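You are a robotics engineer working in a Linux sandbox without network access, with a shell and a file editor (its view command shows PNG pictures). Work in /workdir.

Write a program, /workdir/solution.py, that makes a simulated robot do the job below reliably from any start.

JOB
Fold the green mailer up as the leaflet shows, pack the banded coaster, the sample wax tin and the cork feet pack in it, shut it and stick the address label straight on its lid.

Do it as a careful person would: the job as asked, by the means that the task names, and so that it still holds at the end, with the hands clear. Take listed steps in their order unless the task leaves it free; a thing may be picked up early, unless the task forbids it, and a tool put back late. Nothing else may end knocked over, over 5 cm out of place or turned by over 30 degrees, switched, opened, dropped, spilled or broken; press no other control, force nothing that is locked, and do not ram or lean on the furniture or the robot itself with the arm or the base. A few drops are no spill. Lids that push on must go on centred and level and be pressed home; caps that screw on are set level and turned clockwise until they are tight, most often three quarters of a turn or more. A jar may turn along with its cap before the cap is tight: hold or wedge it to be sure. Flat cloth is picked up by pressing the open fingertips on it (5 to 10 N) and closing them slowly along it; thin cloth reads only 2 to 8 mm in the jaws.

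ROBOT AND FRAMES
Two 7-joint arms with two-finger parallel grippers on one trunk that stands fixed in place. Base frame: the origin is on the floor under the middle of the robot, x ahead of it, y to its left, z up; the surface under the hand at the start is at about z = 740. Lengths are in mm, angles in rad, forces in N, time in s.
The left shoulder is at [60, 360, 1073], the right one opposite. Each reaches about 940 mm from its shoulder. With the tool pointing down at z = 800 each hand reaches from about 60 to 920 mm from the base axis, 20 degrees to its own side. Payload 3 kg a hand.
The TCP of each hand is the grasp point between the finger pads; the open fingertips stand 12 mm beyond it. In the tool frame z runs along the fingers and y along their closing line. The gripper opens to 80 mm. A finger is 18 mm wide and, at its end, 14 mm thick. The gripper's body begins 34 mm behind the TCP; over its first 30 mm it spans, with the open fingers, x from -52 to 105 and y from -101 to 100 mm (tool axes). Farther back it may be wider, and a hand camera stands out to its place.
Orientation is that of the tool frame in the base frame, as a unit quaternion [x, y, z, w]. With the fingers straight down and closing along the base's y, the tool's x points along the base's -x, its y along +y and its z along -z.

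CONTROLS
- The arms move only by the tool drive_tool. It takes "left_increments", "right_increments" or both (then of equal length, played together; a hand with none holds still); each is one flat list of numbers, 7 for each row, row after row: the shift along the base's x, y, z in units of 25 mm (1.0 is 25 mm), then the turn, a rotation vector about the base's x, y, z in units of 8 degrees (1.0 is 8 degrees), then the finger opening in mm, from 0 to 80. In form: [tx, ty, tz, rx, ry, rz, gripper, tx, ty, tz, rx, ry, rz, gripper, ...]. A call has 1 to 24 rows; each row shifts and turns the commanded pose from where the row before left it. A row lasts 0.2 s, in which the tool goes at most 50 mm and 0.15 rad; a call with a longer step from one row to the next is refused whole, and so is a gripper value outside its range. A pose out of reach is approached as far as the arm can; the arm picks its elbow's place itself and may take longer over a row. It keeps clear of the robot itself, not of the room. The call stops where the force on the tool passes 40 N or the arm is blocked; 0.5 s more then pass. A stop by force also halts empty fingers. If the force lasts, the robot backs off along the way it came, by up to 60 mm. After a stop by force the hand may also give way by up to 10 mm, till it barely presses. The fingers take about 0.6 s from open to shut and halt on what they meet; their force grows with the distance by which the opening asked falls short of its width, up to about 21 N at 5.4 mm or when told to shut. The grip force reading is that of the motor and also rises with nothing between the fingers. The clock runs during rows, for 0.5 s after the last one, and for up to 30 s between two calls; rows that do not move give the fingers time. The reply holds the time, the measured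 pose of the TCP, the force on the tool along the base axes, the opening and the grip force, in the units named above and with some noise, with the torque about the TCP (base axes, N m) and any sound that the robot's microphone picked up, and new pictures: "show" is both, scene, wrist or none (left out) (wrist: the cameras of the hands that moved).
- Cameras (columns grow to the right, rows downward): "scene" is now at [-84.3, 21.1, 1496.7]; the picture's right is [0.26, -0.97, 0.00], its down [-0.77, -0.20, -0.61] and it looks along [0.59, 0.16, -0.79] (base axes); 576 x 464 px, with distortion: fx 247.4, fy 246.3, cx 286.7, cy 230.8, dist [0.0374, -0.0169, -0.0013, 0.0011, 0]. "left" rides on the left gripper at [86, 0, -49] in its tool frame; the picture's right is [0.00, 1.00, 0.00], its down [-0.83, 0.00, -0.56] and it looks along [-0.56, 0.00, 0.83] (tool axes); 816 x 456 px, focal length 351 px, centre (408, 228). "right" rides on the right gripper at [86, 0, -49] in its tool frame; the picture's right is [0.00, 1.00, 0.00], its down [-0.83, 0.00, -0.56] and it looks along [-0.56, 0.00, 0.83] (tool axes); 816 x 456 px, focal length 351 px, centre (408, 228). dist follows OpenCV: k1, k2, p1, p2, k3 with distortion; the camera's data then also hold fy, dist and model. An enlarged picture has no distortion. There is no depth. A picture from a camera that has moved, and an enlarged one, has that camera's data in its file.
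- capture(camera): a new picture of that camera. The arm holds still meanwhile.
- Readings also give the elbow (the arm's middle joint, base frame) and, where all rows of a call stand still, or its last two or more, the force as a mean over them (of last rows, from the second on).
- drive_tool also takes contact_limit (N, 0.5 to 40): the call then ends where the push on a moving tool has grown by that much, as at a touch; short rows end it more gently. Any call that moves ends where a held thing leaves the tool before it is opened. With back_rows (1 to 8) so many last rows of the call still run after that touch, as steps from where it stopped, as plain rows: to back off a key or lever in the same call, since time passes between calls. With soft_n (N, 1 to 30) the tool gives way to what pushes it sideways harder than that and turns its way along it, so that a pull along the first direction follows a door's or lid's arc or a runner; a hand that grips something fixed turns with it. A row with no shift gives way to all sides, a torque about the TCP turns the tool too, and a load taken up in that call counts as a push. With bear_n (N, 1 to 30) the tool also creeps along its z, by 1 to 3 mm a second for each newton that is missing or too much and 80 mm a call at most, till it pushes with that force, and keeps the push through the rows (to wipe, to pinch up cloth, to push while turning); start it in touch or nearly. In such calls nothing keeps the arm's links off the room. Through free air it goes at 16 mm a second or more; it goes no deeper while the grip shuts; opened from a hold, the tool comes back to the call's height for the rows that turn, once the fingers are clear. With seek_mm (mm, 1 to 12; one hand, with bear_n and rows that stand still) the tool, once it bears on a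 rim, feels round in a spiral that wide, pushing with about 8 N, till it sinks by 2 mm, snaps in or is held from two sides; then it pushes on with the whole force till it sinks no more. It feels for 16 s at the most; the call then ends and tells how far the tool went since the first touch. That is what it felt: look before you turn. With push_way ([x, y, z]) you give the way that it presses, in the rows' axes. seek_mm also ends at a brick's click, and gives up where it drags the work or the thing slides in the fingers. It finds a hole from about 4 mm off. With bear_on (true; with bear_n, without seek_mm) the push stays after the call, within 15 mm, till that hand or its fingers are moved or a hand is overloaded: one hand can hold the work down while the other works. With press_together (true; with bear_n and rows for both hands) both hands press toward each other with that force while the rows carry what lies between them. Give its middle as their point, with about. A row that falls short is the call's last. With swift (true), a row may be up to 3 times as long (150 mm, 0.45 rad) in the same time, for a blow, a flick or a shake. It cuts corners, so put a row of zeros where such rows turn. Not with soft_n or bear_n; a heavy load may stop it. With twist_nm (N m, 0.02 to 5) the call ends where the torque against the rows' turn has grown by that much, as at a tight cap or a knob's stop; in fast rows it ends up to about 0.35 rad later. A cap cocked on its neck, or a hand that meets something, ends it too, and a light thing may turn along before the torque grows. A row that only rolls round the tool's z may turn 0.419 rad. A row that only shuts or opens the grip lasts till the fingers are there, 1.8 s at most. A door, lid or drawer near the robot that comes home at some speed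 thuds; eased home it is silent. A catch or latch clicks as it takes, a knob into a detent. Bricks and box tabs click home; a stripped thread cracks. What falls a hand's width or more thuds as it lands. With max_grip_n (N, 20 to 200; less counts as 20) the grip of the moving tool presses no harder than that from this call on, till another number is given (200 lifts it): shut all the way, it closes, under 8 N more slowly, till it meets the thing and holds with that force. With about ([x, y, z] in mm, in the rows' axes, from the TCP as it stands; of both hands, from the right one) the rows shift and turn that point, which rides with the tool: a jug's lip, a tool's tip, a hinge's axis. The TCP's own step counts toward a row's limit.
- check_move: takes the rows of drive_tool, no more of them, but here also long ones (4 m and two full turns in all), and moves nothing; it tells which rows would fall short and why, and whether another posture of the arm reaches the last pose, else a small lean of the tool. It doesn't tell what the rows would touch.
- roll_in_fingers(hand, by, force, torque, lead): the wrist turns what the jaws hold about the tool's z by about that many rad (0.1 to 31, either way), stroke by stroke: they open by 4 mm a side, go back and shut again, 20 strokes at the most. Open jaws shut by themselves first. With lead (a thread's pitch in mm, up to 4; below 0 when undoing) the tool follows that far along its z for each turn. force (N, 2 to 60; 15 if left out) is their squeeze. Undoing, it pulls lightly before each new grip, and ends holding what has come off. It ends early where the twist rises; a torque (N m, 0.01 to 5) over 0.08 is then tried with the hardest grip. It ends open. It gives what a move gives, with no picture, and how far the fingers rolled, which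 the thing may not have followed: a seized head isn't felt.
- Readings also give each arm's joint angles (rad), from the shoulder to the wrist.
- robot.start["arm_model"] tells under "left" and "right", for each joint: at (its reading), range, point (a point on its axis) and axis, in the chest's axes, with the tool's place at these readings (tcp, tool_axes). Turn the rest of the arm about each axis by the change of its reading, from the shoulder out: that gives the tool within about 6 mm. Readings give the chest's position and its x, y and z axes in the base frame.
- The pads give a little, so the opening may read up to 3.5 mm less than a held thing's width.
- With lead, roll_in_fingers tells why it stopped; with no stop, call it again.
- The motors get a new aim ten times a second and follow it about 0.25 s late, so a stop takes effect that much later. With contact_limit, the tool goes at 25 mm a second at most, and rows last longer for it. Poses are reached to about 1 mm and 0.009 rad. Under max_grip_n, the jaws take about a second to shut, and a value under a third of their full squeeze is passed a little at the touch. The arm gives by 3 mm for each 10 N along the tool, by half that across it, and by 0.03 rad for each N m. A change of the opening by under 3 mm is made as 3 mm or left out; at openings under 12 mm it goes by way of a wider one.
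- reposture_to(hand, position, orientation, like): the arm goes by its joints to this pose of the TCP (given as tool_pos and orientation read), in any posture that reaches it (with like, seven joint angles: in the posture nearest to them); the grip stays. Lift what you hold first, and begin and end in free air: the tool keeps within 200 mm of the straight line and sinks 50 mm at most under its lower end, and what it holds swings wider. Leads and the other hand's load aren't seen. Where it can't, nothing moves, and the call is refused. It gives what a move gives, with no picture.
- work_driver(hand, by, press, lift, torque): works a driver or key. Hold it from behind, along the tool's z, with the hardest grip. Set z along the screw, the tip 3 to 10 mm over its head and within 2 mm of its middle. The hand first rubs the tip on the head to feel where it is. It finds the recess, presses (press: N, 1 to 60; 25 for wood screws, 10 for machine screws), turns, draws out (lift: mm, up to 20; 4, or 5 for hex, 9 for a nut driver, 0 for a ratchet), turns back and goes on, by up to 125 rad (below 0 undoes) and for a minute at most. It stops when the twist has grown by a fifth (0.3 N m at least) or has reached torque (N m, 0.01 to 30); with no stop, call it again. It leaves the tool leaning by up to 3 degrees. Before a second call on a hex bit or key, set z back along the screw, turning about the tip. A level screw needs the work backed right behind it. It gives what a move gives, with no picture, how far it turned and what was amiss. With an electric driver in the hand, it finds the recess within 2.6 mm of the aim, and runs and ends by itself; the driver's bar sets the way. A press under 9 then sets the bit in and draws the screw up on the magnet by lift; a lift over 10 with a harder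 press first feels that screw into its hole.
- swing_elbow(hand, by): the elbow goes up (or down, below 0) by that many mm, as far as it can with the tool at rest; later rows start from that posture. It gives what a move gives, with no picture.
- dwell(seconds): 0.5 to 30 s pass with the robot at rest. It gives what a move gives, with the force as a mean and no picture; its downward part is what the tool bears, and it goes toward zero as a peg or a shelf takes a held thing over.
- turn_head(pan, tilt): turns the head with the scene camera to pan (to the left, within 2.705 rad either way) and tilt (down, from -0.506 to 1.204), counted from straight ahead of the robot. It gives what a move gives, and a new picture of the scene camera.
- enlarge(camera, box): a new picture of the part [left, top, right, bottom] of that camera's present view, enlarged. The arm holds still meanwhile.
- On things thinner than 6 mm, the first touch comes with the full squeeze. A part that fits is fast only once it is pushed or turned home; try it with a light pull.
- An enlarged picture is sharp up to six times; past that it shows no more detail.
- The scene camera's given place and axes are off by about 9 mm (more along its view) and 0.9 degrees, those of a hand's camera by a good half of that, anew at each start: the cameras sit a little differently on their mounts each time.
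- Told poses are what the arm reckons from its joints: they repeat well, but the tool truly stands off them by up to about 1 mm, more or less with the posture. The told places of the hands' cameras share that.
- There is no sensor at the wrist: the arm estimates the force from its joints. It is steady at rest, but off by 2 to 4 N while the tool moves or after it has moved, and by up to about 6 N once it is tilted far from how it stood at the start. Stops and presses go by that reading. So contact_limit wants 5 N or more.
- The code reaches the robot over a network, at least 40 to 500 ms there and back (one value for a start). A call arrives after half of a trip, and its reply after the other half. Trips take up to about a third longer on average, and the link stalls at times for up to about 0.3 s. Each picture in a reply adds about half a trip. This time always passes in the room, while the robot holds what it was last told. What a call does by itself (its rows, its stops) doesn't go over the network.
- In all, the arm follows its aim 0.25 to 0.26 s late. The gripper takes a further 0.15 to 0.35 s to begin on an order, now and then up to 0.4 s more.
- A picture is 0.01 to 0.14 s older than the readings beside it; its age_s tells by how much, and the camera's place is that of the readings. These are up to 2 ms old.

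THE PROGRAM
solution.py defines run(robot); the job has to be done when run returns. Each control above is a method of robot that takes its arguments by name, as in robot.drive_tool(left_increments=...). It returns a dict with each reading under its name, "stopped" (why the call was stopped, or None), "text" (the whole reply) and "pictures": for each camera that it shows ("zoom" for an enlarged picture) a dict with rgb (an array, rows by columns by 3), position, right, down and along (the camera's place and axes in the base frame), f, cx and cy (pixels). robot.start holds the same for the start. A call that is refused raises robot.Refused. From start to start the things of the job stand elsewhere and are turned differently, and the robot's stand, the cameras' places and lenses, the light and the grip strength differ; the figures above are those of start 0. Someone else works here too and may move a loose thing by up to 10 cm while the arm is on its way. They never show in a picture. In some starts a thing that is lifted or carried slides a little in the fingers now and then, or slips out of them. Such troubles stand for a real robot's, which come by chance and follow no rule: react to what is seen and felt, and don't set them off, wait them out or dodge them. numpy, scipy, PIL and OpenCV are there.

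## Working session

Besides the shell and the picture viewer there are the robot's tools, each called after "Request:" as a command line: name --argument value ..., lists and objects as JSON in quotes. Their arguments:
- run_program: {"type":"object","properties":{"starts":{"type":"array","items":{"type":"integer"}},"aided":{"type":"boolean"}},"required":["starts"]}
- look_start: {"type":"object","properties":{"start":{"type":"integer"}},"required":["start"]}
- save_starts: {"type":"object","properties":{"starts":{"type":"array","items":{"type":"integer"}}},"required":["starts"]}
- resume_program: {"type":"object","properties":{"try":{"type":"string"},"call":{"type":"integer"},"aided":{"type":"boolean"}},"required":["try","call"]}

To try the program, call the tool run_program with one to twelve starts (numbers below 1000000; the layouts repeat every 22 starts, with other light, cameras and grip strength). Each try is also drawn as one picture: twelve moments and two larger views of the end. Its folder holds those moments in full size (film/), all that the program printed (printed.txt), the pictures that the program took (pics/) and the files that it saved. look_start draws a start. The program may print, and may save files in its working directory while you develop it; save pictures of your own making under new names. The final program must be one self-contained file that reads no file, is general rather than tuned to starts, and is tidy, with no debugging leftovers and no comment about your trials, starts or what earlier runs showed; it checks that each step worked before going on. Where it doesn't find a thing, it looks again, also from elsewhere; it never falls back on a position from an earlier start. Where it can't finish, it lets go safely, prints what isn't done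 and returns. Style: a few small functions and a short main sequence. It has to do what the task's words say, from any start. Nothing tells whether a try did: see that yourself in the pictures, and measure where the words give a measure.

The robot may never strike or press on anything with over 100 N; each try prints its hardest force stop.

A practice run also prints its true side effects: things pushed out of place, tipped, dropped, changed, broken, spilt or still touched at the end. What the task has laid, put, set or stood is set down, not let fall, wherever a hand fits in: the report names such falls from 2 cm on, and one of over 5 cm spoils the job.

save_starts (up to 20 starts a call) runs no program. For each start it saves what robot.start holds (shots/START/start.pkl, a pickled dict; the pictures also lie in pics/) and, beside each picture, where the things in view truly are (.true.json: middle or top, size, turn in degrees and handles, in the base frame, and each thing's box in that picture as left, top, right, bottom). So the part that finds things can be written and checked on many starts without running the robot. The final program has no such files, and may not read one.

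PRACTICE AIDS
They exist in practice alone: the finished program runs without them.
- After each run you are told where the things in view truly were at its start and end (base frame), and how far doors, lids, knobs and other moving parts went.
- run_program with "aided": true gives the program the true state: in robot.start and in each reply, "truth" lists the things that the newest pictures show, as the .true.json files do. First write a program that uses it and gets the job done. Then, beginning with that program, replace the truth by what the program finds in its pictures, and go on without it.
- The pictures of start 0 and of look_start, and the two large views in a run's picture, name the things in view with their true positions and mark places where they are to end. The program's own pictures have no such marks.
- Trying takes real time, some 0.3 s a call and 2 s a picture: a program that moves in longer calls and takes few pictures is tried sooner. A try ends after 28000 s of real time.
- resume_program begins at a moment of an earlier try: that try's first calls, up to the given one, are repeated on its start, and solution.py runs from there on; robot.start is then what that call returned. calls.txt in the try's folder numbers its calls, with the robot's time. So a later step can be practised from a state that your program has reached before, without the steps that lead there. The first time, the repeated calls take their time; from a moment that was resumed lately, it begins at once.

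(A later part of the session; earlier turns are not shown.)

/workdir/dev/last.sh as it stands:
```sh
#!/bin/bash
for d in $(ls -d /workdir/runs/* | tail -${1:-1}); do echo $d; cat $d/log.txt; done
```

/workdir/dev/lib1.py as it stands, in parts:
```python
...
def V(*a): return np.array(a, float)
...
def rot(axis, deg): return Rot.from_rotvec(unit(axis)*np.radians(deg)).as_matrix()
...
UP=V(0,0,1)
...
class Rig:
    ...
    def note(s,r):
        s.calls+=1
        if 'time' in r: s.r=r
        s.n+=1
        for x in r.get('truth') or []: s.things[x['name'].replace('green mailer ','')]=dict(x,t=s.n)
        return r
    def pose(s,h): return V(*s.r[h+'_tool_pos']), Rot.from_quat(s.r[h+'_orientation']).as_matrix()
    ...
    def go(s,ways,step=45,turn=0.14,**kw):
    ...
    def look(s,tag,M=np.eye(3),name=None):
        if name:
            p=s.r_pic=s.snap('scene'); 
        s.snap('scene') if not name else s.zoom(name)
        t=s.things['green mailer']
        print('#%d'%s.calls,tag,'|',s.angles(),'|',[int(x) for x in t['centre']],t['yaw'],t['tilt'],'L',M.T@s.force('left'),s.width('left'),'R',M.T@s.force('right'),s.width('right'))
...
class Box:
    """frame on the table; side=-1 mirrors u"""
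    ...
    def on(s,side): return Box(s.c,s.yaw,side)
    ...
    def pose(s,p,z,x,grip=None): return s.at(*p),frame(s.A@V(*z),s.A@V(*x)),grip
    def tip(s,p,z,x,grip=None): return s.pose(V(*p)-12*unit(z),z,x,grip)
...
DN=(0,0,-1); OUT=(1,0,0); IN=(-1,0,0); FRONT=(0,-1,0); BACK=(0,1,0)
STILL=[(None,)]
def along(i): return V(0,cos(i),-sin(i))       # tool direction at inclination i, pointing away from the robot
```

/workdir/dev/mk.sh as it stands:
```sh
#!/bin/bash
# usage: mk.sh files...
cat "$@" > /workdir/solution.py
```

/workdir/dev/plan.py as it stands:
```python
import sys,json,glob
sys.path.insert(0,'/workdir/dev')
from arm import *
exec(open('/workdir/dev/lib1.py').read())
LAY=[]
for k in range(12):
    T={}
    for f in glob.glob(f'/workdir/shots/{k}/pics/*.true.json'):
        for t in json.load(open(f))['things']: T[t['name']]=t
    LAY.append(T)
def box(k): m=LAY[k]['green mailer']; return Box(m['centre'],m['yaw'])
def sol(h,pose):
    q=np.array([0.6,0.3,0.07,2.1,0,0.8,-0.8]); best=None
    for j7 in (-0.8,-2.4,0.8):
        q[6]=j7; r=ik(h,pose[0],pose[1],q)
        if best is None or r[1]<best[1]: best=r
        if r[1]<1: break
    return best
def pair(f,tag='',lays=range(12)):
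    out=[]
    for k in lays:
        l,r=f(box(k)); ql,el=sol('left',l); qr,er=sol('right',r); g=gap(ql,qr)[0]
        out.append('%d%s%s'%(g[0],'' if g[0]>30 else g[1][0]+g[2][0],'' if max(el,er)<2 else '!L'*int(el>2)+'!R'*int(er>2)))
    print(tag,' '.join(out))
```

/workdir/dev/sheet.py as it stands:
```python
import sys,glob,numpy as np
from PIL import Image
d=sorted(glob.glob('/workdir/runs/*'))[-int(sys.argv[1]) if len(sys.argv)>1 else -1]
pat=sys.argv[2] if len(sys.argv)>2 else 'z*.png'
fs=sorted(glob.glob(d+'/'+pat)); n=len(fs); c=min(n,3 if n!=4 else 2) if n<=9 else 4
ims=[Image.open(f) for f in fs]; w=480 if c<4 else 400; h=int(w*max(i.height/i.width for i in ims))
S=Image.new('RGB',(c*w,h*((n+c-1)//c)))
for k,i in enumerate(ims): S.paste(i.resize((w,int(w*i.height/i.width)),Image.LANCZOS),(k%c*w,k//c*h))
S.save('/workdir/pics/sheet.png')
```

```bash
cd /workdir; dev/last.sh; python3 dev/sheet.py
```

```text
/workdir/runs/038_start1
#3 (45, 90) | BW=37 FW=47 | [433, 79, 790] -99.0 42 L [-0.1 -0.5 -0.2] 80.0 R [ 0.9 -1.9  1.9] 2.5
    back hinge [ 1.2 69.   7. ] 0 off [ 0.1 -0.3  0.1]
#5 (45, 95) | BW=35 FW=53 LOW=1 | [376, 88, 791] -99.0 41 L [ 0.3 -0.6 -0.2] 80.0 R [0.8 2.  1.2] 2.5
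    back hinge [ 2.2 11.5  9. ] 0 off [ 0.5 -0.1  0.5]
#7 (45, 95) | BW=35 FW=53 LOW=2 | [317, 97, 791] -99.0 41 L [ 0.4 -0.2  0.2] 80.0 R [0.8 1.  3.3] 2.5
    back hinge [  2.6 -48.2   9. ] 0 off [ 0.2 -0.1  0.2]
#9 (55, 108) | BW=38 FW=60 LOW=1 | [328, 96, 800] -99.0 47 L [-0.  -1.  -0.2] 80.0 R [ 1.  -1.9  0.9] 2.5
    back hinge [  0.5 -41.4  13. ] 0 off [-0.4 -0.6  0.3]
#11 (65, 115) | BW=38 FW=66 LOW=1 L=8 | [346, 93, 804] -99.0 48 L [ 0.3 -0.1 -0.5] 80.0 R [ 0.2 -0.9  2. ] 2.5
    back hinge [  0.8 -24.2  16. ] 0 off [-0.  -0.5 -6.4]
SHORT right [ -0.5   0.2 -11.6] 0 [ 0.5  0.3  0.4  2.1  0.4  1.1 -0.8]
#13 (78, 122) | BW=38 FW=72 LOW=1 L=8 | [372, 89, 807] -99.0 49 L [ 0.4 -0.8 -0.1] 80.0 R [-0.7 -1.8  2.3] 2.5
    back hinge [ 0.7  2.1 18. ] 0 off [ -0.2  -0.5 -11.6]
SHORT right [ -0.    1.  -14.2] 0 [ 0.4  0.4  0.3  2.   0.4  1.1 -0.9]
#15 (90, 125) | BW=38 FW=75 LOW=1 L=8 | [399, 86, 807] -99.0 49 L [ 0.2 -0.6 -0.2] 80.0 R [ 0.  -1.3  0.5] 2.5
    back hinge [ 0.6 28.4 19. ] 0 off [ -1.   -0.2 -14.2]
SHORT right [ -0.6   0.6 -15.4] 0 [ 0.4  0.4  0.3  2.   0.3  1.2 -0.9]
#17 (105, 125) | BW=38 FW=77 LIW=1 LOW=1 | [432, 80, 802] -99.0 47 L [-0.1 -0.6 -0.5] 80.0 R [-0.  -1.6  2.4] 2.5
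    back hinge [ 0.  63.8 15. ] 0 off [ -0.5  -0.7 -15.4]
SHORT right [  0.    0.1 -12.8] 0 [ 0.4  0.5  0.3  1.9  0.3  1.2 -0.9]
#19 (120, 125) | BW=37 FW=80 LIW=1 LOW=1 | [465, 75, 795] -99.0 44 L [-0.2 -0.7 -0.6] 80.0 R [ 0.3 -2.3  2.8] 2.5
    back hinge [ 0.5 99.3 10. ] 0 off [ -0.2   0.  -12.8]
SHORT right [ -2.8   1.2 -12. ] 1 [ 0.4  0.6  0.3  1.8  0.3  1.2 -0.9]
#21 (135, 125) | BW=38 FW=88 | [491, 71, 782] -98.0 38 L [-0.1 -0.6 -0.6] 80.0 R [ 0.8 -7.1  6.4] 2.5
    back hinge [ -0.4 130.5   2. ] 0 off [ -0.7  -2.9 -12. ]
SHORT right [-11.5   2.8  -9. ] 4 [ 0.4  0.7  0.3  1.7  0.3  1.3 -0.9]
#24 (150, 125) | BW=36 FW=117 LOW=1 ROW=1 | [490, 71, 779] -98.0 36 L [ 0.1 -0.6 -0.5] 80.0 R [  7.8 -26.4  20.2] 9.6
    back hinge [ -0.4 130.5   2. ] 0 off [ -0.9 -11.8  -9. ]
NOTE 25 ['stopped in row 3 (right hand): the force on the tool passed its limit at 49 N (the readings are from after the stop); the commanded pose is now the me']
#26 (160, 130) | BW=32 FW=120 LFE=-1 LOW=1 ROW=1 | [487, 72, 776] -98.0 32 L [-1.3 -0.   0.5] 80.0 R [  5.  -18.6  11.4] 7.5
    back hinge [ -0.4 130.5   2. ] 0 off [0. 0. 0.]
NOTE 27 ['stopped in row 3 (right hand): the force on the tool passed its limit at 48 N (the readings are from after the stop); the commanded pose is now the me']
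#28 (168, 135) | BW=29 FW=122 LFE=-1 LOW=1 RFE=-1 ROW=1 | [486, 72, 773] -98.0 29 L [-0.2 -0.5  0.2] 80.0 R [  4.3 -18.6  11.3] 6.3
    back hinge [ -0.4 130.5   2. ] 0 off [0. 0. 0.]
NOTE 29 ['stopped in row 3 (right hand): the force on the tool passed its limit at 50 N (the readings are from after the stop); the commanded pose is now the me']
#31 (174, 135) | BW=25 FW=126 LFE=-1 LOW=1 RFE=-1 ROW=1 | [484, 72, 769] -98.0 26 L [ 0.5 -0.6 -0.4] 80.0 R [  5.2 -17.8  10. ] 5.3
    back hinge [  0.6 130.7   2. ] 0 off [0. 0. 0.]
#33 held | BW=25 FW=126 LFE=-1 LOW=1 RFE=-1 ROW=1 | [484, 72, 769] -98.0 26 L [ 0.4 -0.8 -0.4] 80.0 R [  5.1 -17.6   9.8] 5.2
    back hinge [  0.6 130.7   2. ] 0 off [ 0.  -0.1  0. ]
NOTE 34 ['stopped in row 4 (right hand): the force on the tool passed its limit at 48 N (the readings are from after the stop); the commanded pose is now the me']
#35 (160, 130) | BW=29 FW=125 LFE=-1 LOW=1 RFE=-1 ROW=1 | [486, 71, 773] -98.0 29 L [-1.1 -1.   0. ] 80.0 R [  7.3 -17.1   9.9] 6.5
    back hinge [  0.6 130.7   2. ] 0 off [0. 0. 0.]
#37 (140, 120) | BW=43 FW=86 LFE=-1 LIW=1 LOW=1 RFE=-1 ROW=1 | [495, 70, 786] -98.0 44 L [-0.6 -0.6  0.4] 80.0 R [ 1.4 -9.8  7. ] 4.6
    back hinge [  0.6 130.7   2. ] 0 off [-0.3  3.2  0.9]
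#39 (120, 110) | BW=24 FW=75 LFE=-1 LIW=1 LOW=1 RFE=-1 ROW=1 | [480, 72, 815] -99.0 35 L [-0.2  0.3 -0.1] 80.0 R [-2.2 -0.4  0.2] 2.4
    back hinge [  1.  121.7  39. ] 0 off [ 0.2  8.  -1.7]
#41 (105, 100) | BW=22 FW=64 LFE=-1 LIW=1 RFE=-1 ROW=1 | [449, 77, 827] -99.0 35 L [-1.3  0.1 -0.9] 80.0 R [-0.   0.2  1.2] 2.4
    back hinge [ 1.  89.3 50. ] 0 off [-0.6  7.  -1.6]
#43 90 | BW=20 FW=50 LFE=-1 LIW=1 RFE=-1 ROW=1 | [401, 85, 838] -99.0 35 L [-0.3 -0.5 -0.8] 80.0 R [0.3 0.5 1.2] 2.4
    back hinge [ 0.5 41.6 62. ] 0 off [ 0.1  7.1 -0.4]
#46 70 | BW=18 FW=42 LFE=-1 LIW=1 LWT=1 RFE=-1 ROW=1 | [345, 94, 833] -99.0 32 L [-0.6  0.2 -0.7] 80.0 R [-0.2  0.1  0.5] 2.4
    back hinge [  1.2 -14.   59. ] 0 off [ 0.6  7.3 -0.4]
#48 55 | BW=18 FW=45 LFE=-1 LIW=1 LWT=1 RFE=-1 ROW=1 | [337, 95, 815] -99.0 29 L [-0.8 -0.2 -0.6] 80.0 R [1.9 1.1 3. ] 2.4
    back hinge [  1.2 -20.1  44. ] 0 off [ 0.2  7.1 -0.7]
#50 45 | BW=19 FW=52 LFE=-1 LWT=1 RFE=-1 ROW=1 | [391, 86, 803] -99.0 27 L [-1.  -1.  -1.6] 80.0 R [ 0.7 -2.   1. ] 2.4
    back hinge [ 1.4 35.7 34. ] 0 off [ 0.8  6.9 -1. ]
#52 25 | BW=20 FW=62 LFE=-1 LIW=1 LWT=1 RFE=-1 ROW=1 | [427, 80, 772] -99.0 22 L [ 0.1  0.4 -1. ] 80.0 R [-0.4 -1.4  2. ] 2.4
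    back hinge [ 1.3 75.1  8. ] 0 off [ 0.2  6.8 -0.1]
#54 10 | BW=16 FW=78 LFE=-1 LWT=1 RFE=-1 | [421, 81, 753] -99.0 10 L [-0.1  0.5 -1.1] 80.0 R [ 0.8 -1.1  4.2] 2.4
    back hinge [ 0.7 72.   2. ] 0 off [-0.1  6.9 -0. ]
#57 0 | BW=16 FW=88 LFE=-1 LWT=1 RFE=-1 | [421, 82, 742] -99.0 0 L [ 0.3 -0.8 -0.2] 80.0 R [ 1.5 -1.1  4.4] 2.4
    back hinge [ 0.6 73.   1. ] 0 off [ 0.1  7.6 -0.2]
```

```bash
cd /workdir; sed -n 38,54p runs/033_start1/calls.txt | cut -c1-150; cat > /tmp/p.py <<'E'
exec(open('/workdir/dev/plan.py').read())
BH=V(0,63.8,1.45)
def wall_grip(b,u,incl,tilt=0,grip=0,dv=0,dz=0):
    hinge=BH-127.6*along(tilt)+V(u,dv,dz)
    return b.pose(hinge-57*along(incl),along(incl),OUT,grip)
z=rot(UP,-45)@along(120); x=V(-1,-1,0)
for U in (45,75):
  for t,i in ((47,58),(70,75),(90,80),(100,80),(100,95)):
    pair(lambda b:(b.on(-1).tip((0,150,3),z,x),wall_grip(b,U,i,t)),(U,t,i))
for U in (45,75):
  for t,i in ((90,90),(110,95),(130,100),(140,105)):
    pair(lambda b:(b.on(-1).tip((70,250,3),(-.5,0,-.866),IN),wall_grip(b,U,i,t)),('far',U,t,i))
E
python3 /tmp/p.py
```

```text
38 34.8 s drive_tool
39 34.9 s capture
40 37.4 s drive_tool
41 37.4 s capture
42 41.1 s drive_tool
43 41.1 s capture
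44 42.4 s drive_tool
45 42.5 s capture
46 43.5 s drive_tool
47 43.6 s capture
48 44.8 s drive_tool
49 44.9 s capture
50 45.0 s enlarge
51 47.6 s drive_tool
52 47.6 s capture
53 47.8 s enlarge
54 48.9 s drive_tool
(45, 47, 58) 110 103 73 103 110 105 63 104 103 108 103 103
(45, 70, 75) 31 33 30bb 35 31 43 34 31 33 30wb 39 37
(45, 90, 80) -9wb -10wb -8wb 10wb -9wb 23wb -10wb -2wb 6wb -8wb 17wb 13wb
(45, 100, 80) -20wb -23wb -17wb 7wb -20wb 22wb -24wb -8wb 3wb -17wb 14wb 10wb
(45, 100, 95) -25wb -30wb -21wb 5wb -25wb 20wb -34wb -11wb 1wb -21wb 13wb 8wb
(75, 47, 58) 121 123 101 119 121 123 83 118 118 120 120 119
(75, 70, 75) 49 50 49 59 49 69 50 52 57 49 64 61
(75, 90, 80) 16wb 14wb 18wb 39 16wb 52 13wb 25wb 35 18wb 46 42
(75, 100, 80) 8wb 5wb 12wb 36 9wb 51 3wb 21wb 32 12wb 44 40
(75, 100, 95) 5wb 0wb 9wb 35 5wb 50 -4wb 19wb 31 9wb 42 38
('far', 45, 90, 90) 72 70 70 72 72 85 65 69 74 70 83 78
('far', 45, 110, 95) 51 52 59 63 51 81 52 54 68 52 78 73
('far', 45, 130, 100) 66!R 48 55 57 48 65 49 50 64 48 65 65
('far', 45, 140, 105) 79!R 41 48 43 39 48 41 44!R 48 40 48 48
('far', 75, 90, 90) 98 97 98 100 98 114 94 97 103 97 112 107
('far', 75, 110, 95) 81 82 89 93 81 111 82 84 98 82 108 103
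('far', 75, 130, 100) 90!R 77 84 80 76 89 77 79 89 77 89 89
('far', 75, 140, 105) 99!R 71 75 66 68 75 71 64!R 75 70 75 75
```

```bash
cd /workdir; cat > dev/h1.py <<'E'
FH=V(0,-63.8,1.45); BH=V(0,63.8,1.45)
def wall_grip(b,u,incl,tilt=0,grip=0,dv=0,dz=0):
    hinge=BH-127.6*along(tilt)+V(u,dv,dz)
    return b.pose(hinge-57*along(incl),along(incl),OUT,grip)
def main(g):
    b=Box((412,84),-99); S=1; H=-1; M=b.M; U=45; h=b.on(H); z=V(-.42,0,-.906)
    def st(tag,name=None):
        g.look(tag,M,name); t=g.things.get('back wall'); print('    back hinge',M.T@(V(*t['pivot'])-b.c),g.n-t['t'],'off',M.T@(g.pose('right')[0]-g.cmd['right'][0]))
    def hold():
        g.go({H:[h.tip((130,220,170),z,IN,0),h.tip((60,225,30),z,IN)]}); g.go({H:[h.tip((60,225,8),z,IN)]},step=5)
        g.go({H:STILL*2},bear_n=12,bear_on=True,push_way=[0,0,-1]); st('hold','hold')
    def leave():
        g.go({H:[h.tip((90,235,90),z,IN),h.tip((220,220,240),z,IN)]}); st('off')
    hold()
    for t,i,dz in ((60,75,2),(75,85,4),(90,95,5),(105,100,4),(118,105,2)):
        g.go({S:[wall_grip(b,U,i,t,dv=4,dz=dz)]},step=11); st((t,i))
    leave()
    for t,i,dv in ((130,108,4),(145,108,-10),(157,110,-25),(166,112,-35),(172,115,-40)):
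        g.go({S:[wall_grip(b,U,i,t,dv=dv)]},step=11); st((t,i),'t%d'%t if t in (145,172) else None)
    g.note(g.robot.dwell(seconds=3)); st('held')
    for t,i,dv in ((157,110,-20),(140,108,0),(122,105,10)):
        g.go({S:[wall_grip(b,U,i,t,dv=dv)]},step=11); st((t,i))
E
dev/mk.sh dev/lib1.py dev/h1.py
```

```text
(no output)
```

Request:
resume_program --try "033_start1" --call 51 --aided true

```text
start 1: the program ran to its end; ended at 62 s after 17 calls; force stops 0; side effects: pk box front is still touched; pk box lid is still touched; pk box left front ear is still touched; picture: runs/039_start1/film.png
truly, at the start (base frame, mm): green mailer middle [410.0, 85.0, 741.0], turned -99.0 degrees; banded coaster middle [322.0, 318.0, 791.0], turned -90.0 degrees; green mailer inside top [414.0, 84.0, 743.0], turned -99.0 degrees; sample wax tin middle [341.0, 425.0, 748.0], turned -175.0 degrees; cork feet pack middle [503.0, 432.0, 748.0], turned 126.0 degrees; address label middle [426.0, -325.0, 815.0], turned -77.0 degrees; green mailer left inner wall middle [443.0, 292.0, 741.0], turned to 0.0 degrees (shut 90.0, open 0.0); green mailer left wall top middle [437.0, 257.0, 741.0], turned to 0.0 degrees (shut 90.0, open 0.0); coaster stand middle [322.0, 318.0, 748.0], turned -80.0 degrees; green mailer tuck flap middle [693.0, 40.0, 741.0], turned to -0.0 degrees (shut 90.0, open 0.0); green mailer right lid wing middle [584.0, -61.0, 741.0], turned to 0.0 degrees (shut 90.0, open 0.0); green mailer left outer wall middle [432.0, 220.0, 741.0], turned to 0.0 degrees (shut 90.0, open 0.0); green mailer lid middle [601.0, 55.0, 741.0], turned to -0.0 degrees (shut 90.0, open 0.0); green mailer left front ear middle [335.0, 227.0, 741.0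], turned to -0.0 degrees (shut 90.0, open 0.0); green mailer left back ear middle [525.0, 197.0, 741.0], turned to 0.0 degrees (shut 90.0, open 0.0); mailer leaflet middle [650.0, -335.0, 873.0], turned -94.0 degrees
truly, at the end (base frame, mm): green mailer middle [494.0, 69.0, 806.0], turned -98.0 degrees; banded coaster middle [322.0, 318.0, 791.0], turned -90.0 degrees; green mailer inside top [494.0, 69.0, 801.0], turned -98.0 degrees; sample wax tin middle [341.0, 425.0, 748.0], turned -175.0 degrees; cork feet pack middle [503.0, 432.0, 748.0], turned 126.0 degrees; address label middle [426.0, -325.0, 815.0], turned -77.0 degrees; green mailer front wall middle [512.0, 66.0, 901.0], turned to -0.1 degrees (shut 90.0, open 0.0); green mailer left lid wing middle [626.0, 169.0, 742.0], turned to 0.4 degrees (shut 90.0, open 0.0); green mailer lid middle [610.0, 53.0, 741.0], turned to 1.1 degrees (shut 90.0, open 0.0); green mailer right front ear middle [495.0, -61.0, 900.0], turned to -0.0 degrees (shut 90.0, open 0.0); green mailer tuck flap middle [701.0, 41.0, 742.0], turned to 0.2 degrees (shut 90.0, open 0.0); green mailer back wall middle [515.0, 66.0, 742.0], turned to 99.8 degrees (shut 90.0, open 0.0); green mailer left back ear middle [531.0, 194.0, 742.0], turned to 0.1 degrees (shut 90.0, open 0.0); green mailer right outer wall middle [475.0, -67.0, 806.0], turned to -0.1 degrees (shut 90.0, open 0.0); green mailer left outer wall middle [512.0, 205.0, 806.0], turned to -0.1 degrees (shut 90.0, open 0.0); green mailer left front ear middle [519.0, 193.0, 902.0], turned to -20.6 degrees (shut 90.0, open 0.0)
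truly, parts that move: green mailer left inner wall turns from 90 (shut) to 0 (open) degrees: 0 at the start, 0 to 0 on the way, -0 at the end; green mailer left wall top turns from 90 (shut) to 0 (open) degrees: 0 at the start, 0 to 0 on the way, 0 at the end; green mailer tuck flap turns from 90 (shut) to 0 (open) degrees: -0 at the start, -0 to 0.2 on the way, 0.2 at the end; green mailer right lid wing turns from 90 (shut) to 0 (open) degrees: 0 at the start, 0 to 0.2 on the way, 0.2 at the end; green mailer left outer wall turns from 90 (shut) to 0 (open) degrees: 0 at the start, -0.1 to 0 on the way, -0.1 at the end; green mailer lid turns from 90 (shut) to 0 (open) degrees: -0 at the start, -0 to 6.9 on the way, 1.1 at the end; green mailer left front ear turns from 90 (shut) to 0 (open) degrees: -0 at the start, -20.9 to -0 on the way, -20.6 at the end; green mailer left back ear turns from 90 (shut) to 0 (open) degrees: 0 at the start, 0 to 0.1 on the way, 0.1 at the end
```

```bash
cd /workdir; dev/last.sh; python3 dev/sheet.py
```

```text
/workdir/runs/039_start1
#6 hold | BW=37 FW=12 L=7 | [435, 81, 794] -99.0 44 L [-0.7 -4.1 11. ] 0.0 R [0.1 0.9 2.5] 2.5
    back hinge [-0.8 68.7 10. ] 0 off [-0.2 -0.2  0.1]
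#8 (60, 75) | BW=55 FW=15 L=4 | [448, 78, 801] -98.0 59 L [-0.1 -4.2 11.7] 0.0 R [-2.5 -1.6  2.4] 2.4
    back hinge [ 0.2 68.9  6. ] 0 off [ 0.  -0.5  0.9]
#10 (75, 85) | BW=70 FW=10 L=5 | [463, 75, 808] -98.0 74 L [-0.6 -4.5 12.1] 0.0 R [-2.5 -2.7  2.9] 2.5
    back hinge [ 0.1 69.9  7. ] 0 off [-0.4 -0.3  0.2]
#12 (90, 95) | BW=84 FW=7 L=5 | [479, 72, 811] -98.0 88 L [-0.4 -2.1 11.3] 0.0 R [-1.3 -1.4  2.8] 2.5
    back hinge [ 1.1 70.   7. ] 0 off [-0.1 -1.1  0.1]
#14 (105, 100) | BW=100 LFE=-21 L=1 | [494, 69, 806] -98.0 101 L [ 1.  -1.9 10.9] 0.0 R [-0.9 -5.8  3.4] 2.5
    back hinge [ 2.9 71.3  3. ] 0 off [ 0.5 -4.4 -1.3]
NOTE 15 ['right hand out of reach, approached as far as the arm can: row 1 (row 1: the arm would meet the other arm; short by 9.0 mm and 0.017 rad)', 'the left wrist leant on something, up to 4 N']
JOINTS [0.241, 0.761, 0.115, 1.843, 0.679, 0.574, 1.155] [0.473, 0.379, 0.213, 1.943, 0.066, 0.958, -0.794]
#17 ABORT | BW=100 LFE=-21 L=1 | [494, 69, 806] -98.0 101 L [-3.8 -0.1 13.1] 0.0 R [-4.7  2.5  2.5] 2.5
```

```bash
cd /workdir; cat > dev/h1.py <<'E'
FH=V(0,-63.8,1.45); BH=V(0,63.8,1.45)
def wall_grip(b,u,incl,tilt=0,grip=0,dv=0,dz=0):
    hinge=BH-127.6*along(tilt)+V(u,dv,dz)
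    return b.pose(hinge-57*along(incl),along(incl),OUT,grip)
def main(g):
    b=Box((412,84),-99); S=1; H=-1; M=b.M; U=45; h=b.on(H); z=rot(UP,-45)@along(120); x=V(-1,-1,0)
    def st(tag,name=None):
        g.look(tag,M,name); t=g.things.get('back wall'); print('    back hinge',M.T@(V(*t['pivot'])-b.c),g.n-t['t'],'off',M.T@(g.pose('right')[0]-g.cmd['right'][0]))
    down=dict(bear_n=8,push_way=[0,0,-1])
    g.go({S:[wall_grip(b,U,64,60,dv=2),wall_grip(b,U,72,72,dv=2)]},step=11); st(72)
    g.go({S:STILL*3},**down); st('pin')
    g.go({H:[h.tip((30,175,80),z,x),h.tip((280,150,260),DN,FRONT)]}); st('H off')
    for t,i in ((85,85),(100,95),(115,105)):
        g.go({S:[wall_grip(b,U,i,t,dv=2)]},step=8,**down); st((t,i))
    for t,i,dv in ((130,108,0),(145,108,-10),(157,110,-25),(166,112,-35),(172,115,-40)):
        g.go({S:[wall_grip(b,U,i,t,dv=dv)]},step=11); st((t,i),'t%d'%t if t in (145,172) else None)
    g.note(g.robot.dwell(seconds=3)); st('held')
    for t,i,dv in ((157,110,-25),(140,108,-5),(122,105,5),(110,100,5)):
        g.go({S:[wall_grip(b,U,i,t,dv=dv,dz=3)]},step=11); st((t,i))
    g.go({S:STILL*3},**down); st('pin')
    for t,i in ((97,95),(85,88),(72,85)):
        g.go({S:[wall_grip(b,U,i,t,dv=5,dz=3)]},step=6,**down); st((t,i))
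    for t,i in ((55,85),(35,88),(15,90),(0,90)):
        g.go({S:[wall_grip(b,U,i,t,dz=3)]},step=11); st(t,'t%d'%t if t in (0,55) else None)
E
dev/mk.sh dev/lib1.py dev/h1.py
```

```text
(no output)
```

Request:
resume_program --try "033_start1" --call 48 --aided true

```text
start 1: the program ran to its end; ended at 87 s after 53 calls; force stops 4, the hardest at 52 N; side effects: pk box front is still touched; picture: runs/040_start1/film.png
truly, at the start (base frame, mm): green mailer middle [410.0, 85.0, 741.0], turned -99.0 degrees; banded coaster middle [322.0, 318.0, 791.0], turned -90.0 degrees; green mailer inside top [414.0, 84.0, 743.0], turned -99.0 degrees; sample wax tin middle [341.0, 425.0, 748.0], turned -175.0 degrees; cork feet pack middle [503.0, 432.0, 748.0], turned 126.0 degrees; address label middle [426.0, -325.0, 815.0], turned -77.0 degrees; green mailer left inner wall middle [443.0, 292.0, 741.0], turned to 0.0 degrees (shut 90.0, open 0.0); green mailer left wall top middle [437.0, 257.0, 741.0], turned to 0.0 degrees (shut 90.0, open 0.0); coaster stand middle [322.0, 318.0, 748.0], turned -80.0 degrees; green mailer tuck flap middle [693.0, 40.0, 741.0], turned to -0.0 degrees (shut 90.0, open 0.0); green mailer right lid wing middle [584.0, -61.0, 741.0], turned to 0.0 degrees (shut 90.0, open 0.0); green mailer left outer wall middle [432.0, 220.0, 741.0], turned to 0.0 degrees (shut 90.0, open 0.0); green mailer lid middle [601.0, 55.0, 741.0], turned to -0.0 degrees (shut 90.0, open 0.0); green mailer left front ear middle [335.0, 227.0, 741.0], turned to -0.0 degrees (shut 90.0, open 0.0); green mailer left back ear middle [525.0, 197.0, 741.0], turned to 0.0 degrees (shut 90.0, open 0.0); mailer leaflet middle [650.0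, -335.0, 873.0], turned -94.0 degrees
truly, at the end (base frame, mm): green mailer middle [412.0, 83.0, 742.0], turned -99.0 degrees; banded coaster middle [322.0, 318.0, 791.0], turned -90.0 degrees; green mailer inside top [416.0, 83.0, 743.0], turned -99.0 degrees; sample wax tin middle [341.0, 425.0, 748.0], turned -175.0 degrees; cork feet pack middle [503.0, 432.0, 748.0], turned 126.0 degrees; address label middle [426.0, -325.0, 815.0], turned -77.0 degrees; green mailer front wall middle [348.0, 93.0, 776.0], turned to 88.3 degrees (shut 90.0, open 0.0); green mailer right front ear middle [329.0, -34.0, 775.0], turned to -0.0 degrees (shut 90.0, open 0.0); green mailer right outer wall middle [391.0, -52.0, 742.0], turned to 0.2 degrees (shut 90.0, open 0.0); green mailer back wall middle [491.0, 71.0, 771.0], turned to 63.2 degrees (shut 90.0, open 0.0); green mailer right wall top middle [386.0, -88.0, 742.0], turned to -0.0 degrees (shut 90.0, open 0.0); green mailer right back ear middle [470.0, -56.0, 770.0], turned to 0.1 degrees (shut 90.0, open 0.0); green mailer left front ear middle [368.0, 221.0, 775.0], turned to 0.0 degrees (shut 90.0, open 0.0); green mailer right inner wall middle [380.0, -124.0, 742.0], turned to -0.0 degrees (shut 90.0, open 0.0); green mailer left outer wall middle [434.0, 219.0, 742.0], turned to 0.1 degrees (shut 90.0, open 0.0); green mailer lid middle [534.0, 64.0, 857.0], turned to 0.0 degrees (shut 90.0, open 0.0)
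truly, parts that move: green mailer left inner wall turns from 90 (shut) to 0 (open) degrees: 0 at the start, 0 to 0 on the way, -0 at the end; green mailer left wall top turns from 90 (shut) to 0 (open) degrees: 0 at the start, 0 to 0 on the way, -0 at the end; green mailer tuck flap turns from 90 (shut) to 0 (open) degrees: -0 at the start, -0 to 0.1 on the way, 0.1 at the end; green mailer right lid wing turns from 90 (shut) to 0 (open) degrees: 0 at the start, 0 to 0.6 on the way, 0.6 at the end; green mailer left outer wall turns from 90 (shut) to 0 (open) degrees: 0 at the start, -0.8 to 0.3 on the way, 0.1 at the end; green mailer lid turns from 90 (shut) to 0 (open) degrees: -0 at the start, -0 to 7 on the way, 0 at the end; green mailer left front ear turns from 90 (shut) to 0 (open) degrees: -0 at the start, -0 to -0 on the way, 0 at the end; green mailer left back ear turns from 90 (shut) to 0 (open) degrees: 0 at the start, 0 to 0.1 on the way, 0.1 at the end
```

```bash
cd /workdir; dev/last.sh; python3 dev/sheet.py
```

```text
/workdir/runs/040_start1
#3 72 | BW=70 L=1 | [456, 77, 804] -99.0 72 L [ 0.2 -2.5 26.2] 80.0 R [-2.2 -4.5  4.2] 2.5
    back hinge [-0.1 64.8  3. ] 0 off [-0.9 -1.2  0.7]
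#5 pin | BW=72 | [456, 77, 803] -99.0 72 L [ 0.4 -2.  25.6] 80.0 R [-1.2 -5.   7.9] 2.5
    back hinge [-0.1 64.8  2. ] 0 off [-1.  -0.8 -0.1]
SHORT left [ -3.6   1.2 -12. ] 1 [ 0.1  0.1 -0.   2.2  0.   0.9 -0.1]
#7 H off | BW=62 FW=7 | [465, 75, 803] -99.0 65 L [ 0.9  1.3 -1.3] 80.0 R [ 0.4 -0.5  3.6] 2.4
    back hinge [ 0.3 81.   5. ] 0 off [-0.1  0.6 -3. ]
#9 (85, 85) | BW=74 FW=11 | [483, 73, 803] -99.0 74 L [ 1.5  0.8 -0.3] 80.0 R [-1.4 -3.8  9.3] 2.4
    back hinge [ 0.1 89.1  2. ] 0 off [-0.9 -0.1 -4.4]
#11 (100, 95) | BW=89 FW=6 | [500, 70, 805] -99.0 89 L [1.2 0.3 0. ] 80.0 R [ 1.6 -3.  10.4] 2.4
    back hinge [-0.1 90.1  1. ] 0 off [-1.   0.5  1.4]
#13 (115, 105) | BW=103 FW=3 | [516, 67, 804] -99.0 103 L [1.  0.3 0.2] 80.0 R [-1.6 -2.8  7.2] 2.5
    back hinge [ 0.9 90.3  2. ] 0 off [-0.6  0.1  8. ]
SHORT right [ 3.7 -0.3 15.5] 0 [ 0.4  0.6  0.2  1.7  0.1  1.1 -0.9]
#15 (130, 108) | BW=117 FW=-9 | [531, 65, 799] -99.0 117 L [ 0.7  0.1 -0.2] 80.0 R [ 1.8  4.8 18.4] 2.5
    back hinge [ 0.7 91.2  2. ] 0 off [-0.3  3.7 15.5]
SHORT right [ 1.9 -0.2 12. ] 1 [ 0.4  0.7  0.2  1.6  0.1  1.1 -0.9]
#18 (145, 108) | BW=137 FW=-28 ROW=-2 | [522, 65, 785] -99.0 138 L [ 0.7 -0.2 -0.4] 80.0 R [ 1.4  0.4 14.6] 2.5
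    back hinge [ 1.  63.9  2. ] 0 off [-0.1  1.9 12. ]
NOTE 19 ['stopped in row 3 (right hand): the force on the tool passed its limit at 44 N (the readings are from after the stop); the commanded pose is now the me']
#20 (157, 110) | BW=138 FW=-29 L=3 ROW=-2 | [529, 65, 786] -99.0 140 L [ 0.3 -0.2 -0.3] 80.0 R [ 0.7 -0.4 10.3] 2.5
    back hinge [ 1.2 69.   5. ] 0 off [0. 0. 0.]
NOTE 21 ['stopped in row 4 (right hand): the force on the tool passed its limit at 52 N (the readings are from after the stop); the commanded pose is now the me']
#22 (166, 112) | BW=138 FW=-30 L=3 ROW=-2 | [535, 64, 786] -99.0 141 L [-0.2 -0.1 -0.1] 80.0 R [ 1.  -0.4 10.9] 2.5
    back hinge [ 0.3 75.   6. ] 0 off [0. 0. 0.]
NOTE 23 ['stopped in row 4 (right hand): the force on the tool passed its limit at 44 N (the readings are from after the stop); the commanded pose is now the me']
#25 (172, 115) | BW=138 FW=-28 L=3 ROW=-2 | [540, 64, 786] -99.0 141 L [-0.3  0.9  0.8] 80.0 R [-0.2 -0.3 11.8] 2.5
    back hinge [-0.5 79.9  5. ] 0 off [0. 0. 0.]
#27 held | BW=138 FW=-28 L=3 ROW=-2 | [540, 64, 786] -99.0 141 L [-0.6  0.9  0.9] 80.0 R [ 0.  -0.2 12.1] 2.5
    back hinge [-0.5 79.9  5. ] 0 off [ 0.  -0.1  0. ]
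NOTE 28 ['stopped in row 4 (right hand): the force on the tool passed its limit at 50 N (the readings are from after the stop); the commanded pose is now the me']
#29 (157, 110) | BW=137 FW=-27 ROW=-2 | [541, 63, 786] -99.0 137 L [-1.   0.5  0.8] 80.0 R [ 1.8  0.5 10.1] 2.5
    back hinge [-0.1 84.   2. ] 0 off [0. 0. 0.]
#31 (140, 108) | BW=137 FW=-28 ROW=-2 | [522, 66, 785] -99.0 137 L [-0.4 -0.1  0.3] 80.0 R [-0.2  2.8 12. ] 2.5
    back hinge [ 1.  63.9  2. ] 0 off [-0.3  2.   1. ]
#33 (122, 105) | BW=122 FW=-17 ROW=-1 | [511, 67, 796] -99.0 122 L [-0.4 -0.6  0.4] 80.0 R [-1.3 -0.5  1.1] 2.5
    back hinge [ 1.7 66.1  2. ] 0 off [-0.2 -1.3 -3.3]
#35 (110, 100) | BW=111 FW=-11 ROW=-1 | [499, 69, 802] -99.0 111 L [-0.5  0.1 -0.2] 80.0 R [-1.5  1.4  2.1] 2.4
    back hinge [ 1.8 65.1  2. ] 0 off [ 0.2 -0.9 -4. ]
#37 pin | BW=112 FW=-12 ROW=-1 | [500, 69, 801] -99.0 112 L [-0.6  0.  -0.2] 80.0 R [0.1 2.3 4.9] 2.4
    back hinge [ 0.9 64.9  2. ] 0 off [-0.   0.3 -4.6]
#39 (97, 95) | BW=100 FW=-5 LOW=-1 ROW=-1 | [486, 72, 805] -99.0 100 L [-0.1  0.2 -0.1] 80.0 R [2.  2.8 9.6] 2.4
    back hinge [ 1.  63.9  1. ] 0 off [-0.4  0.2 -4.5]
#41 (85, 88) | BW=88 FW=-1 LOW=-1 ROW=-1 | [472, 74, 805] -99.0 88 L [ 0.5  0.8 -0.7] 80.0 R [-0.6  1.2  5.3] 2.4
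    back hinge [ 0.  63.8  1. ] 0 off [-0.6  0.1 -3.2]
#43 (72, 85) | BW=75 FW=9 | [457, 77, 804] -99.0 75 L [ 0.6  0.7 -0.6] 80.0 R [-1.5 -0.3  4.5] 2.4
    back hinge [ 0.3 61.8  2. ] 0 off [-1.  -1.  -1.5]
#46 55 | BW=63 FW=26 | [438, 79, 796] -99.0 57 L [ 0.6  1.  -0.7] 80.0 R [-1.8  3.   5.3] 2.4
    back hinge [ 0.3 61.8  2. ] 0 off [-0.8 -0.8 -1.1]
#48 35 | BW=63 FW=51 | [424, 82, 779] -99.0 35 L [ 0.7  0.9 -0.7] 80.0 R [-0.9  1.5  4.7] 2.5
    back hinge [ 1.  63.9  2. ] 0 off [-0.6 -0.6 -2.5]
#50 15 | BW=63 FW=73 | [415, 83, 759] -99.0 16 L [ 0.5  0.8 -0.7] 80.0 R [1.  0.3 5.3] 2.5
    back hinge [ 0.  63.8  2. ] 0 off [-0.8 -1.2 -2.3]
#53 0 | BW=63 FW=88 | [412, 83, 742] -99.0 0 L [ 0.5  0.7 -0.5] 80.0 R [ 0.3 -0.5  2.7] 2.5
    back hinge [ 0.9 64.9  1. ] 0 off [-0.4 -1.  -3.2]
```

```bash
cd /workdir; cat dev/g3.py; cat runs/035_start1/log.txt; sed -n 70,104p runs/040_start1/calls.txt | tr '\n' ';'
```

```text
FH=V(0,-63.8,1.45); BH=V(0,63.8,1.45)
def wall_grip(b,u,incl,tilt=0,grip=0,dv=0,dz=0):
    hinge=BH-127.6*along(tilt)+V(u,dv,dz)
    return b.pose(hinge-59*along(incl),along(incl),OUT,grip)
def main(g):
    b=true_box(g); S=1; H=-1; M=b.M; U=45
    def fw(): g.snap('scene'); return g.things['front wall']['now'],g.things['back wall']['now']
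    def arc(a,c,grip=0): return [wall_grip(b,U,i,0,grip,dz=-2.5) for i in np.linspace(a,c,1+int(abs(c-a)/10+1))[1:]]
    def fold(to,hold=0,n=1):
        a=fw()[0]; g.go({S:[wall_grip(b,U,a,0,60,dz=-1)]}); g.go({S:[(None,None,0)]})
        for k in range(n):
            g.go({S:arc(a,to)},step=11); top=fw()[0]
            if hold: g.note(g.robot.dwell(seconds=hold))
            g.go({S:arc(to,a+6)},step=11)
        g.go({S:[(None,None,70)]}); r=fw(); g.note(g.robot.dwell(seconds=10))
        print('to',to,top,'hold',hold,'n',n,'rest',r,'10 s later',fw())
    print(fw()); g.note(g.robot.dwell(seconds=30)); print(fw())
    fold(100); fold(120); fold(120,30); fold(120,0,3); fold(135); fold(135,30)
(61.6, 35.0)
(61.5, 35.0)
to 100 99.8 hold 0 n 1 rest (60.8, 35.1) 10 s later (60.8, 35.1)
to 120 120.1 hold 0 n 1 rest (63.8, 35.2) 10 s later (63.8, 35.2)
to 120 120.8 hold 30 n 1 rest (69.7, 35.0) 10 s later (69.7, 35.0)
to 120 121.0 hold 0 n 3 rest (71.3, 35.1) 10 s later (71.3, 35.1)
to 135 133.8 hold 0 n 1 rest (74.6, 17.5) 10 s later (74.6, 17.5)
to 135 126.6 hold 30 n 1 rest (73.0, 22.3) 10 s later (73.0, 22.3)
70 62.9 s capture;71 64.2 s drive_tool;72 64.3 s capture;73 64.4 s enlarge;74 68.2 s dwell;75 68.3 s capture;76 69.6 s drive_tool;77 69.7 s capture;78 71.0 s drive_tool;79 71.0 s capture;80 72.5 s drive_tool;81 72.6 s capture;82 73.8 s drive_tool;83 73.9 s capture;84 75.1 s drive_tool;85 75.2 s capture;86 77.0 s drive_tool;87 77.1 s capture;88 78.9 s drive_tool;89 79.0 s capture;90 80.8 s drive_tool;91 80.9 s capture;92 82.4 s drive_tool;93 82.5 s capture;94 82.6 s enlarge;95 84.2 s drive_tool;96 84.2 s capture;97 85.7 s drive_tool;98 85.8 s capture;99 87.2 s drive_tool;100 87.3 s capture;101 87.4 s enlarge;
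```

```bash
cd /workdir; cat > dev/h2.py <<'E'
FH=V(0,-63.8,1.45); BH=V(0,63.8,1.45)
def wall_grip(b,u,incl,tilt=0,grip=0,dv=0,dz=0):
    hinge=BH-127.6*along(tilt)+V(u,dv,dz)
    return b.pose(hinge-57*along(incl),along(incl),OUT,grip)
def main(g):
    b=Box((412,84),-99); S=1; H=-1; M=b.M; U=45
    def st(tag,name=None):
        g.look(tag,M,name); t=g.things.get('back wall'); print('    back hinge',M.T@(V(*t['pivot'])-b.c),g.n-t['t'],'off',M.T@(g.pose('right')[0]-g.cmd['right'][0]),g.r['time'])
    down=dict(bear_n=8,push_way=[0,0,-1])
    for hold in (1,2,4):
        g.go({S:[wall_grip(b,U,115,137,dv=0,dz=-1)]},step=11); st('deep')
        for k in range(hold): g.note(g.robot.dwell(seconds=30))
        st('held')
        g.go({S:[wall_grip(b,U,i,t,dv=0,dz=-1) for t,i in ((122,105),(110,100),(97,95),(85,88),(72,85),(55,85),(35,88),(15,90),(0,90))]},step=11); st('flat')
        g.go({S:[wall_grip(b,U,i,t,dv=0,dz=-1) for t,i in ((122,105),(110,100),(97,95),(85,88),(72,85),(55,85),(35,88),(15,90))[::-1]]},step=11); st('up')
E
dev/mk.sh dev/lib1.py dev/h2.py
```

```text
(no output)
```

Request:
resume_program --try "040_start1" --call 78 --aided true

```text
start 1: the program ran to its end; ended at 336 s after 35 calls; force stops 7, the hardest at 52 N; side effects: pk box front is still touched; picture: runs/041_start1/film.png
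truly, at the start (base frame, mm): green mailer middle [410.0, 85.0, 741.0], turned -99.0 degrees; banded coaster middle [322.0, 318.0, 791.0], turned -90.0 degrees; green mailer inside top [414.0, 84.0, 743.0], turned -99.0 degrees; sample wax tin middle [341.0, 425.0, 748.0], turned -175.0 degrees; cork feet pack middle [503.0, 432.0, 748.0], turned 126.0 degrees; address label middle [426.0, -325.0, 815.0], turned -77.0 degrees; green mailer left inner wall middle [443.0, 292.0, 741.0], turned to 0.0 degrees (shut 90.0, open 0.0); green mailer left wall top middle [437.0, 257.0, 741.0], turned to 0.0 degrees (shut 90.0, open 0.0); coaster stand middle [322.0, 318.0, 748.0], turned -80.0 degrees; green mailer tuck flap middle [693.0, 40.0, 741.0], turned to -0.0 degrees (shut 90.0, open 0.0); green mailer right lid wing middle [584.0, -61.0, 741.0], turned to 0.0 degrees (shut 90.0, open 0.0); green mailer left outer wall middle [432.0, 220.0, 741.0], turned to 0.0 degrees (shut 90.0, open 0.0); green mailer lid middle [601.0, 55.0, 741.0], turned to -0.0 degrees (shut 90.0, open 0.0); green mailer left front ear middle [335.0, 227.0, 741.0], turned to -0.0 degrees (shut 90.0, open 0.0); green mailer left back ear middle [525.0, 197.0, 741.0], turned to 0.0 degrees (shut 90.0, open 0.0); mailer leaflet middle [650.0, -335.0, 873.0], turned -94.0 degrees
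truly, at the end (base frame, mm): green mailer middle [540.0, 63.0, 805.0], turned -99.0 degrees; banded coaster middle [322.0, 318.0, 791.0], turned -90.0 degrees; green mailer inside top [542.0, 63.0, 801.0], turned -99.0 degrees; sample wax tin middle [341.0, 425.0, 748.0], turned -175.0 degrees; cork feet pack middle [503.0, 432.0, 748.0], turned 126.0 degrees; address label middle [426.0, -325.0, 815.0], turned -77.0 degrees; green mailer front wall middle [552.0, 62.0, 900.0], turned to 22.8 degrees (shut 90.0, open 0.0); green mailer right front ear middle [532.0, -66.0, 899.0], turned to 0.0 degrees (shut 90.0, open 0.0); green mailer right outer wall middle [519.0, -72.0, 805.0], turned to 0.6 degrees (shut 90.0, open 0.0); green mailer left front ear middle [571.0, 189.0, 899.0], turned to 0.0 degrees (shut 90.0, open 0.0); green mailer right wall top middle [514.0, -108.0, 805.0], turned to -0.0 degrees (shut 90.0, open 0.0); green mailer back wall middle [574.0, 58.0, 742.0], turned to 89.8 degrees (shut 90.0, open 0.0); green mailer right back ear middle [553.0, -69.0, 742.0], turned to 0.6 degrees (shut 90.0, open 0.0); green mailer right inner wall middle [509.0, -144.0, 805.0], turned to -0.0 degrees (shut 90.0, open 0.0); green mailer left inner wall middle [573.0, 271.0, 805.0], turned to -0.0 degrees (shut 90.0, open 0.0); green mailer lid middle [668.0, 43.0, 742.0], turned to -0.3 degrees (shut 90.0, open 0.0)
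truly, parts that move: green mailer left inner wall turns from 90 (shut) to 0 (open) degrees: 0 at the start, 0 to 0 on the way, -0 at the end; green mailer left wall top turns from 90 (shut) to 0 (open) degrees: 0 at the start, 0 to 0 on the way, -0 at the end; green mailer tuck flap turns from 90 (shut) to 0 (open) degrees: -0 at the start, -0 to 0.1 on the way, 0.1 at the end; green mailer right lid wing turns from 90 (shut) to 0 (open) degrees: 0 at the start, 0 to 0.6 on the way, 0.5 at the end; green mailer left outer wall turns from 90 (shut) to 0 (open) degrees: 0 at the start, -0.1 to 1.2 on the way, 0.4 at the end; green mailer lid turns from 90 (shut) to 0 (open) degrees: -0 at the start, -0.3 to 4 on the way, -0.3 at the end; green mailer left front ear turns from 90 (shut) to 0 (open) degrees: -0 at the start, -0 to -0 on the way, 0 at the end; green mailer left back ear turns from 90 (shut) to 0 (open) degrees: 0 at the start, 0 to 0.1 on the way, 0.1 at the end
```

```bash
cd /workdir; dev/last.sh
```

```text
/workdir/runs/041_start1
#3 deep | BW=137 FW=-22 ROW=-2 | [521, 66, 785] -99.0 137 L [-0.3 -0.8  0.8] 80.0 R [ 1.3  2.9 11.9] 2.5
    back hinge [ 0.2 62.8  2. ] 0 off [-0.5 -0.9  0.6] 71.9
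#5 held | BW=137 FW=-22 ROW=-2 | [520, 66, 785] -99.0 137 L [-0.7 -0.6  0.7] 80.0 R [-0.   3.4 12.3] 2.5
    back hinge [ 0.2 62.8  2. ] 0 off [-0.5 -0.6  0.2] 102.6
#8 flat | BW=63 FW=88 | [411, 83, 741] -99.0 0 L [-0.1 -0.5  0.2] 80.0 R [ 6.1  2.  18.7] 2.5
    back hinge [ 1.2 63.   2. ] 0 off [-0.1 -2.6 -0.1] 110.7
#11 up | BW=82 FW=46 ROW=1 | [531, 64, 805] -99.0 82 L [-0.1 -1.3  0.2] 80.0 R [ 5.5 -5.7 30.7] 8.5
    back hinge [  0.7 129.7   1. ] 0 off [-0.1 -2.4  8.6] 118.0
NOTE 12 ['stopped in row 4 (right hand): the force on the tool passed its limit at 40 N (the readings are from after the stop); the commanded pose is now the me']
#13 deep | BW=96 FW=40 ROW=1 | [546, 62, 805] -99.0 95 L [-0.8 -0.7 -1.5] 80.0 R [ 0.7 -0.3 22. ] 7.8
    back hinge [  0.7 129.7   1. ] 0 off [0. 0. 0.] 119.7
#16 held | BW=96 FW=40 | [546, 62, 805] -99.0 95 L [ 0.4 -1.3 -1.2] 80.0 R [-0.3  0.2 22.9] 7.7
    back hinge [  0.7 129.7   1. ] 0 off [-0.3 -0.2  0.3] 180.9
#19 flat | BW=62 FW=89 | [411, 83, 741] -99.0 0 L [ 0.2 -0.2  0.1] 80.0 R [10.9 -1.1 32.6] 2.4
    back hinge [ 1.2 63.   2. ] 0 off [ 0.3 -2.  -0.1] 189.0
#22 up | BW=79 FW=55 LOW=1 | [529, 65, 804] -99.0 79 L [-0.6 -1.3 -0.6] 80.0 R [ 7.6 -5.7 32. ] 11.0
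    back hinge [  0.6 130.7   1. ] 0 off [-0.4 -3.7  3.3] 196.4
NOTE 23 ['stopped in row 4 (right hand): the force on the tool passed its limit at 42 N (the readings are from after the stop); the commanded pose is now the me']
#24 deep | BW=91 FW=46 ROW=1 | [541, 63, 805] -99.0 91 L [-0.2  0.5 -0.2] 80.0 R [ 1.3  0.6 21.7] 8.8
    back hinge [  0.6 130.7   1. ] 0 off [0. 0. 0.] 197.8
#29 held | BW=91 FW=45 ROW=1 | [541, 64, 805] -99.0 90 L [-1.   0.3 -0.2] 80.0 R [ 1.6 -0.8 22.1] 8.7
    back hinge [ -0.4 130.5   1. ] 0 off [-0.8 -0.2  0.5] 320.3
NOTE 31 ['stopped in row 9 (right hand): the force on the tool passed its limit at 40 N (the readings are from after the stop); the commanded pose is now the me']
#32 flat | BW=62 FW=89 | [413, 83, 742] -99.0 0 L [ 0.4  0.6 -0.6] 80.0 R [ 0.3 -0.4  5.6] 2.4
    back hinge [ 0.9 64.9  1. ] 0 off [0. 0. 0.] 328.2
SHORT right [ 3.4  0.2 17.5] 1 [ 0.4  0.5  0.3  1.8  0.1  1.1 -0.8]
#35 up | BW=90 FW=23 | [540, 63, 805] -99.0 89 L [ 0.2  0.  -1. ] 80.0 R [ 4.7 -1.7 35.6] 3.5
    back hinge [  0.6 130.7   1. ] 0 off [0. 0. 0.] 335.5
```

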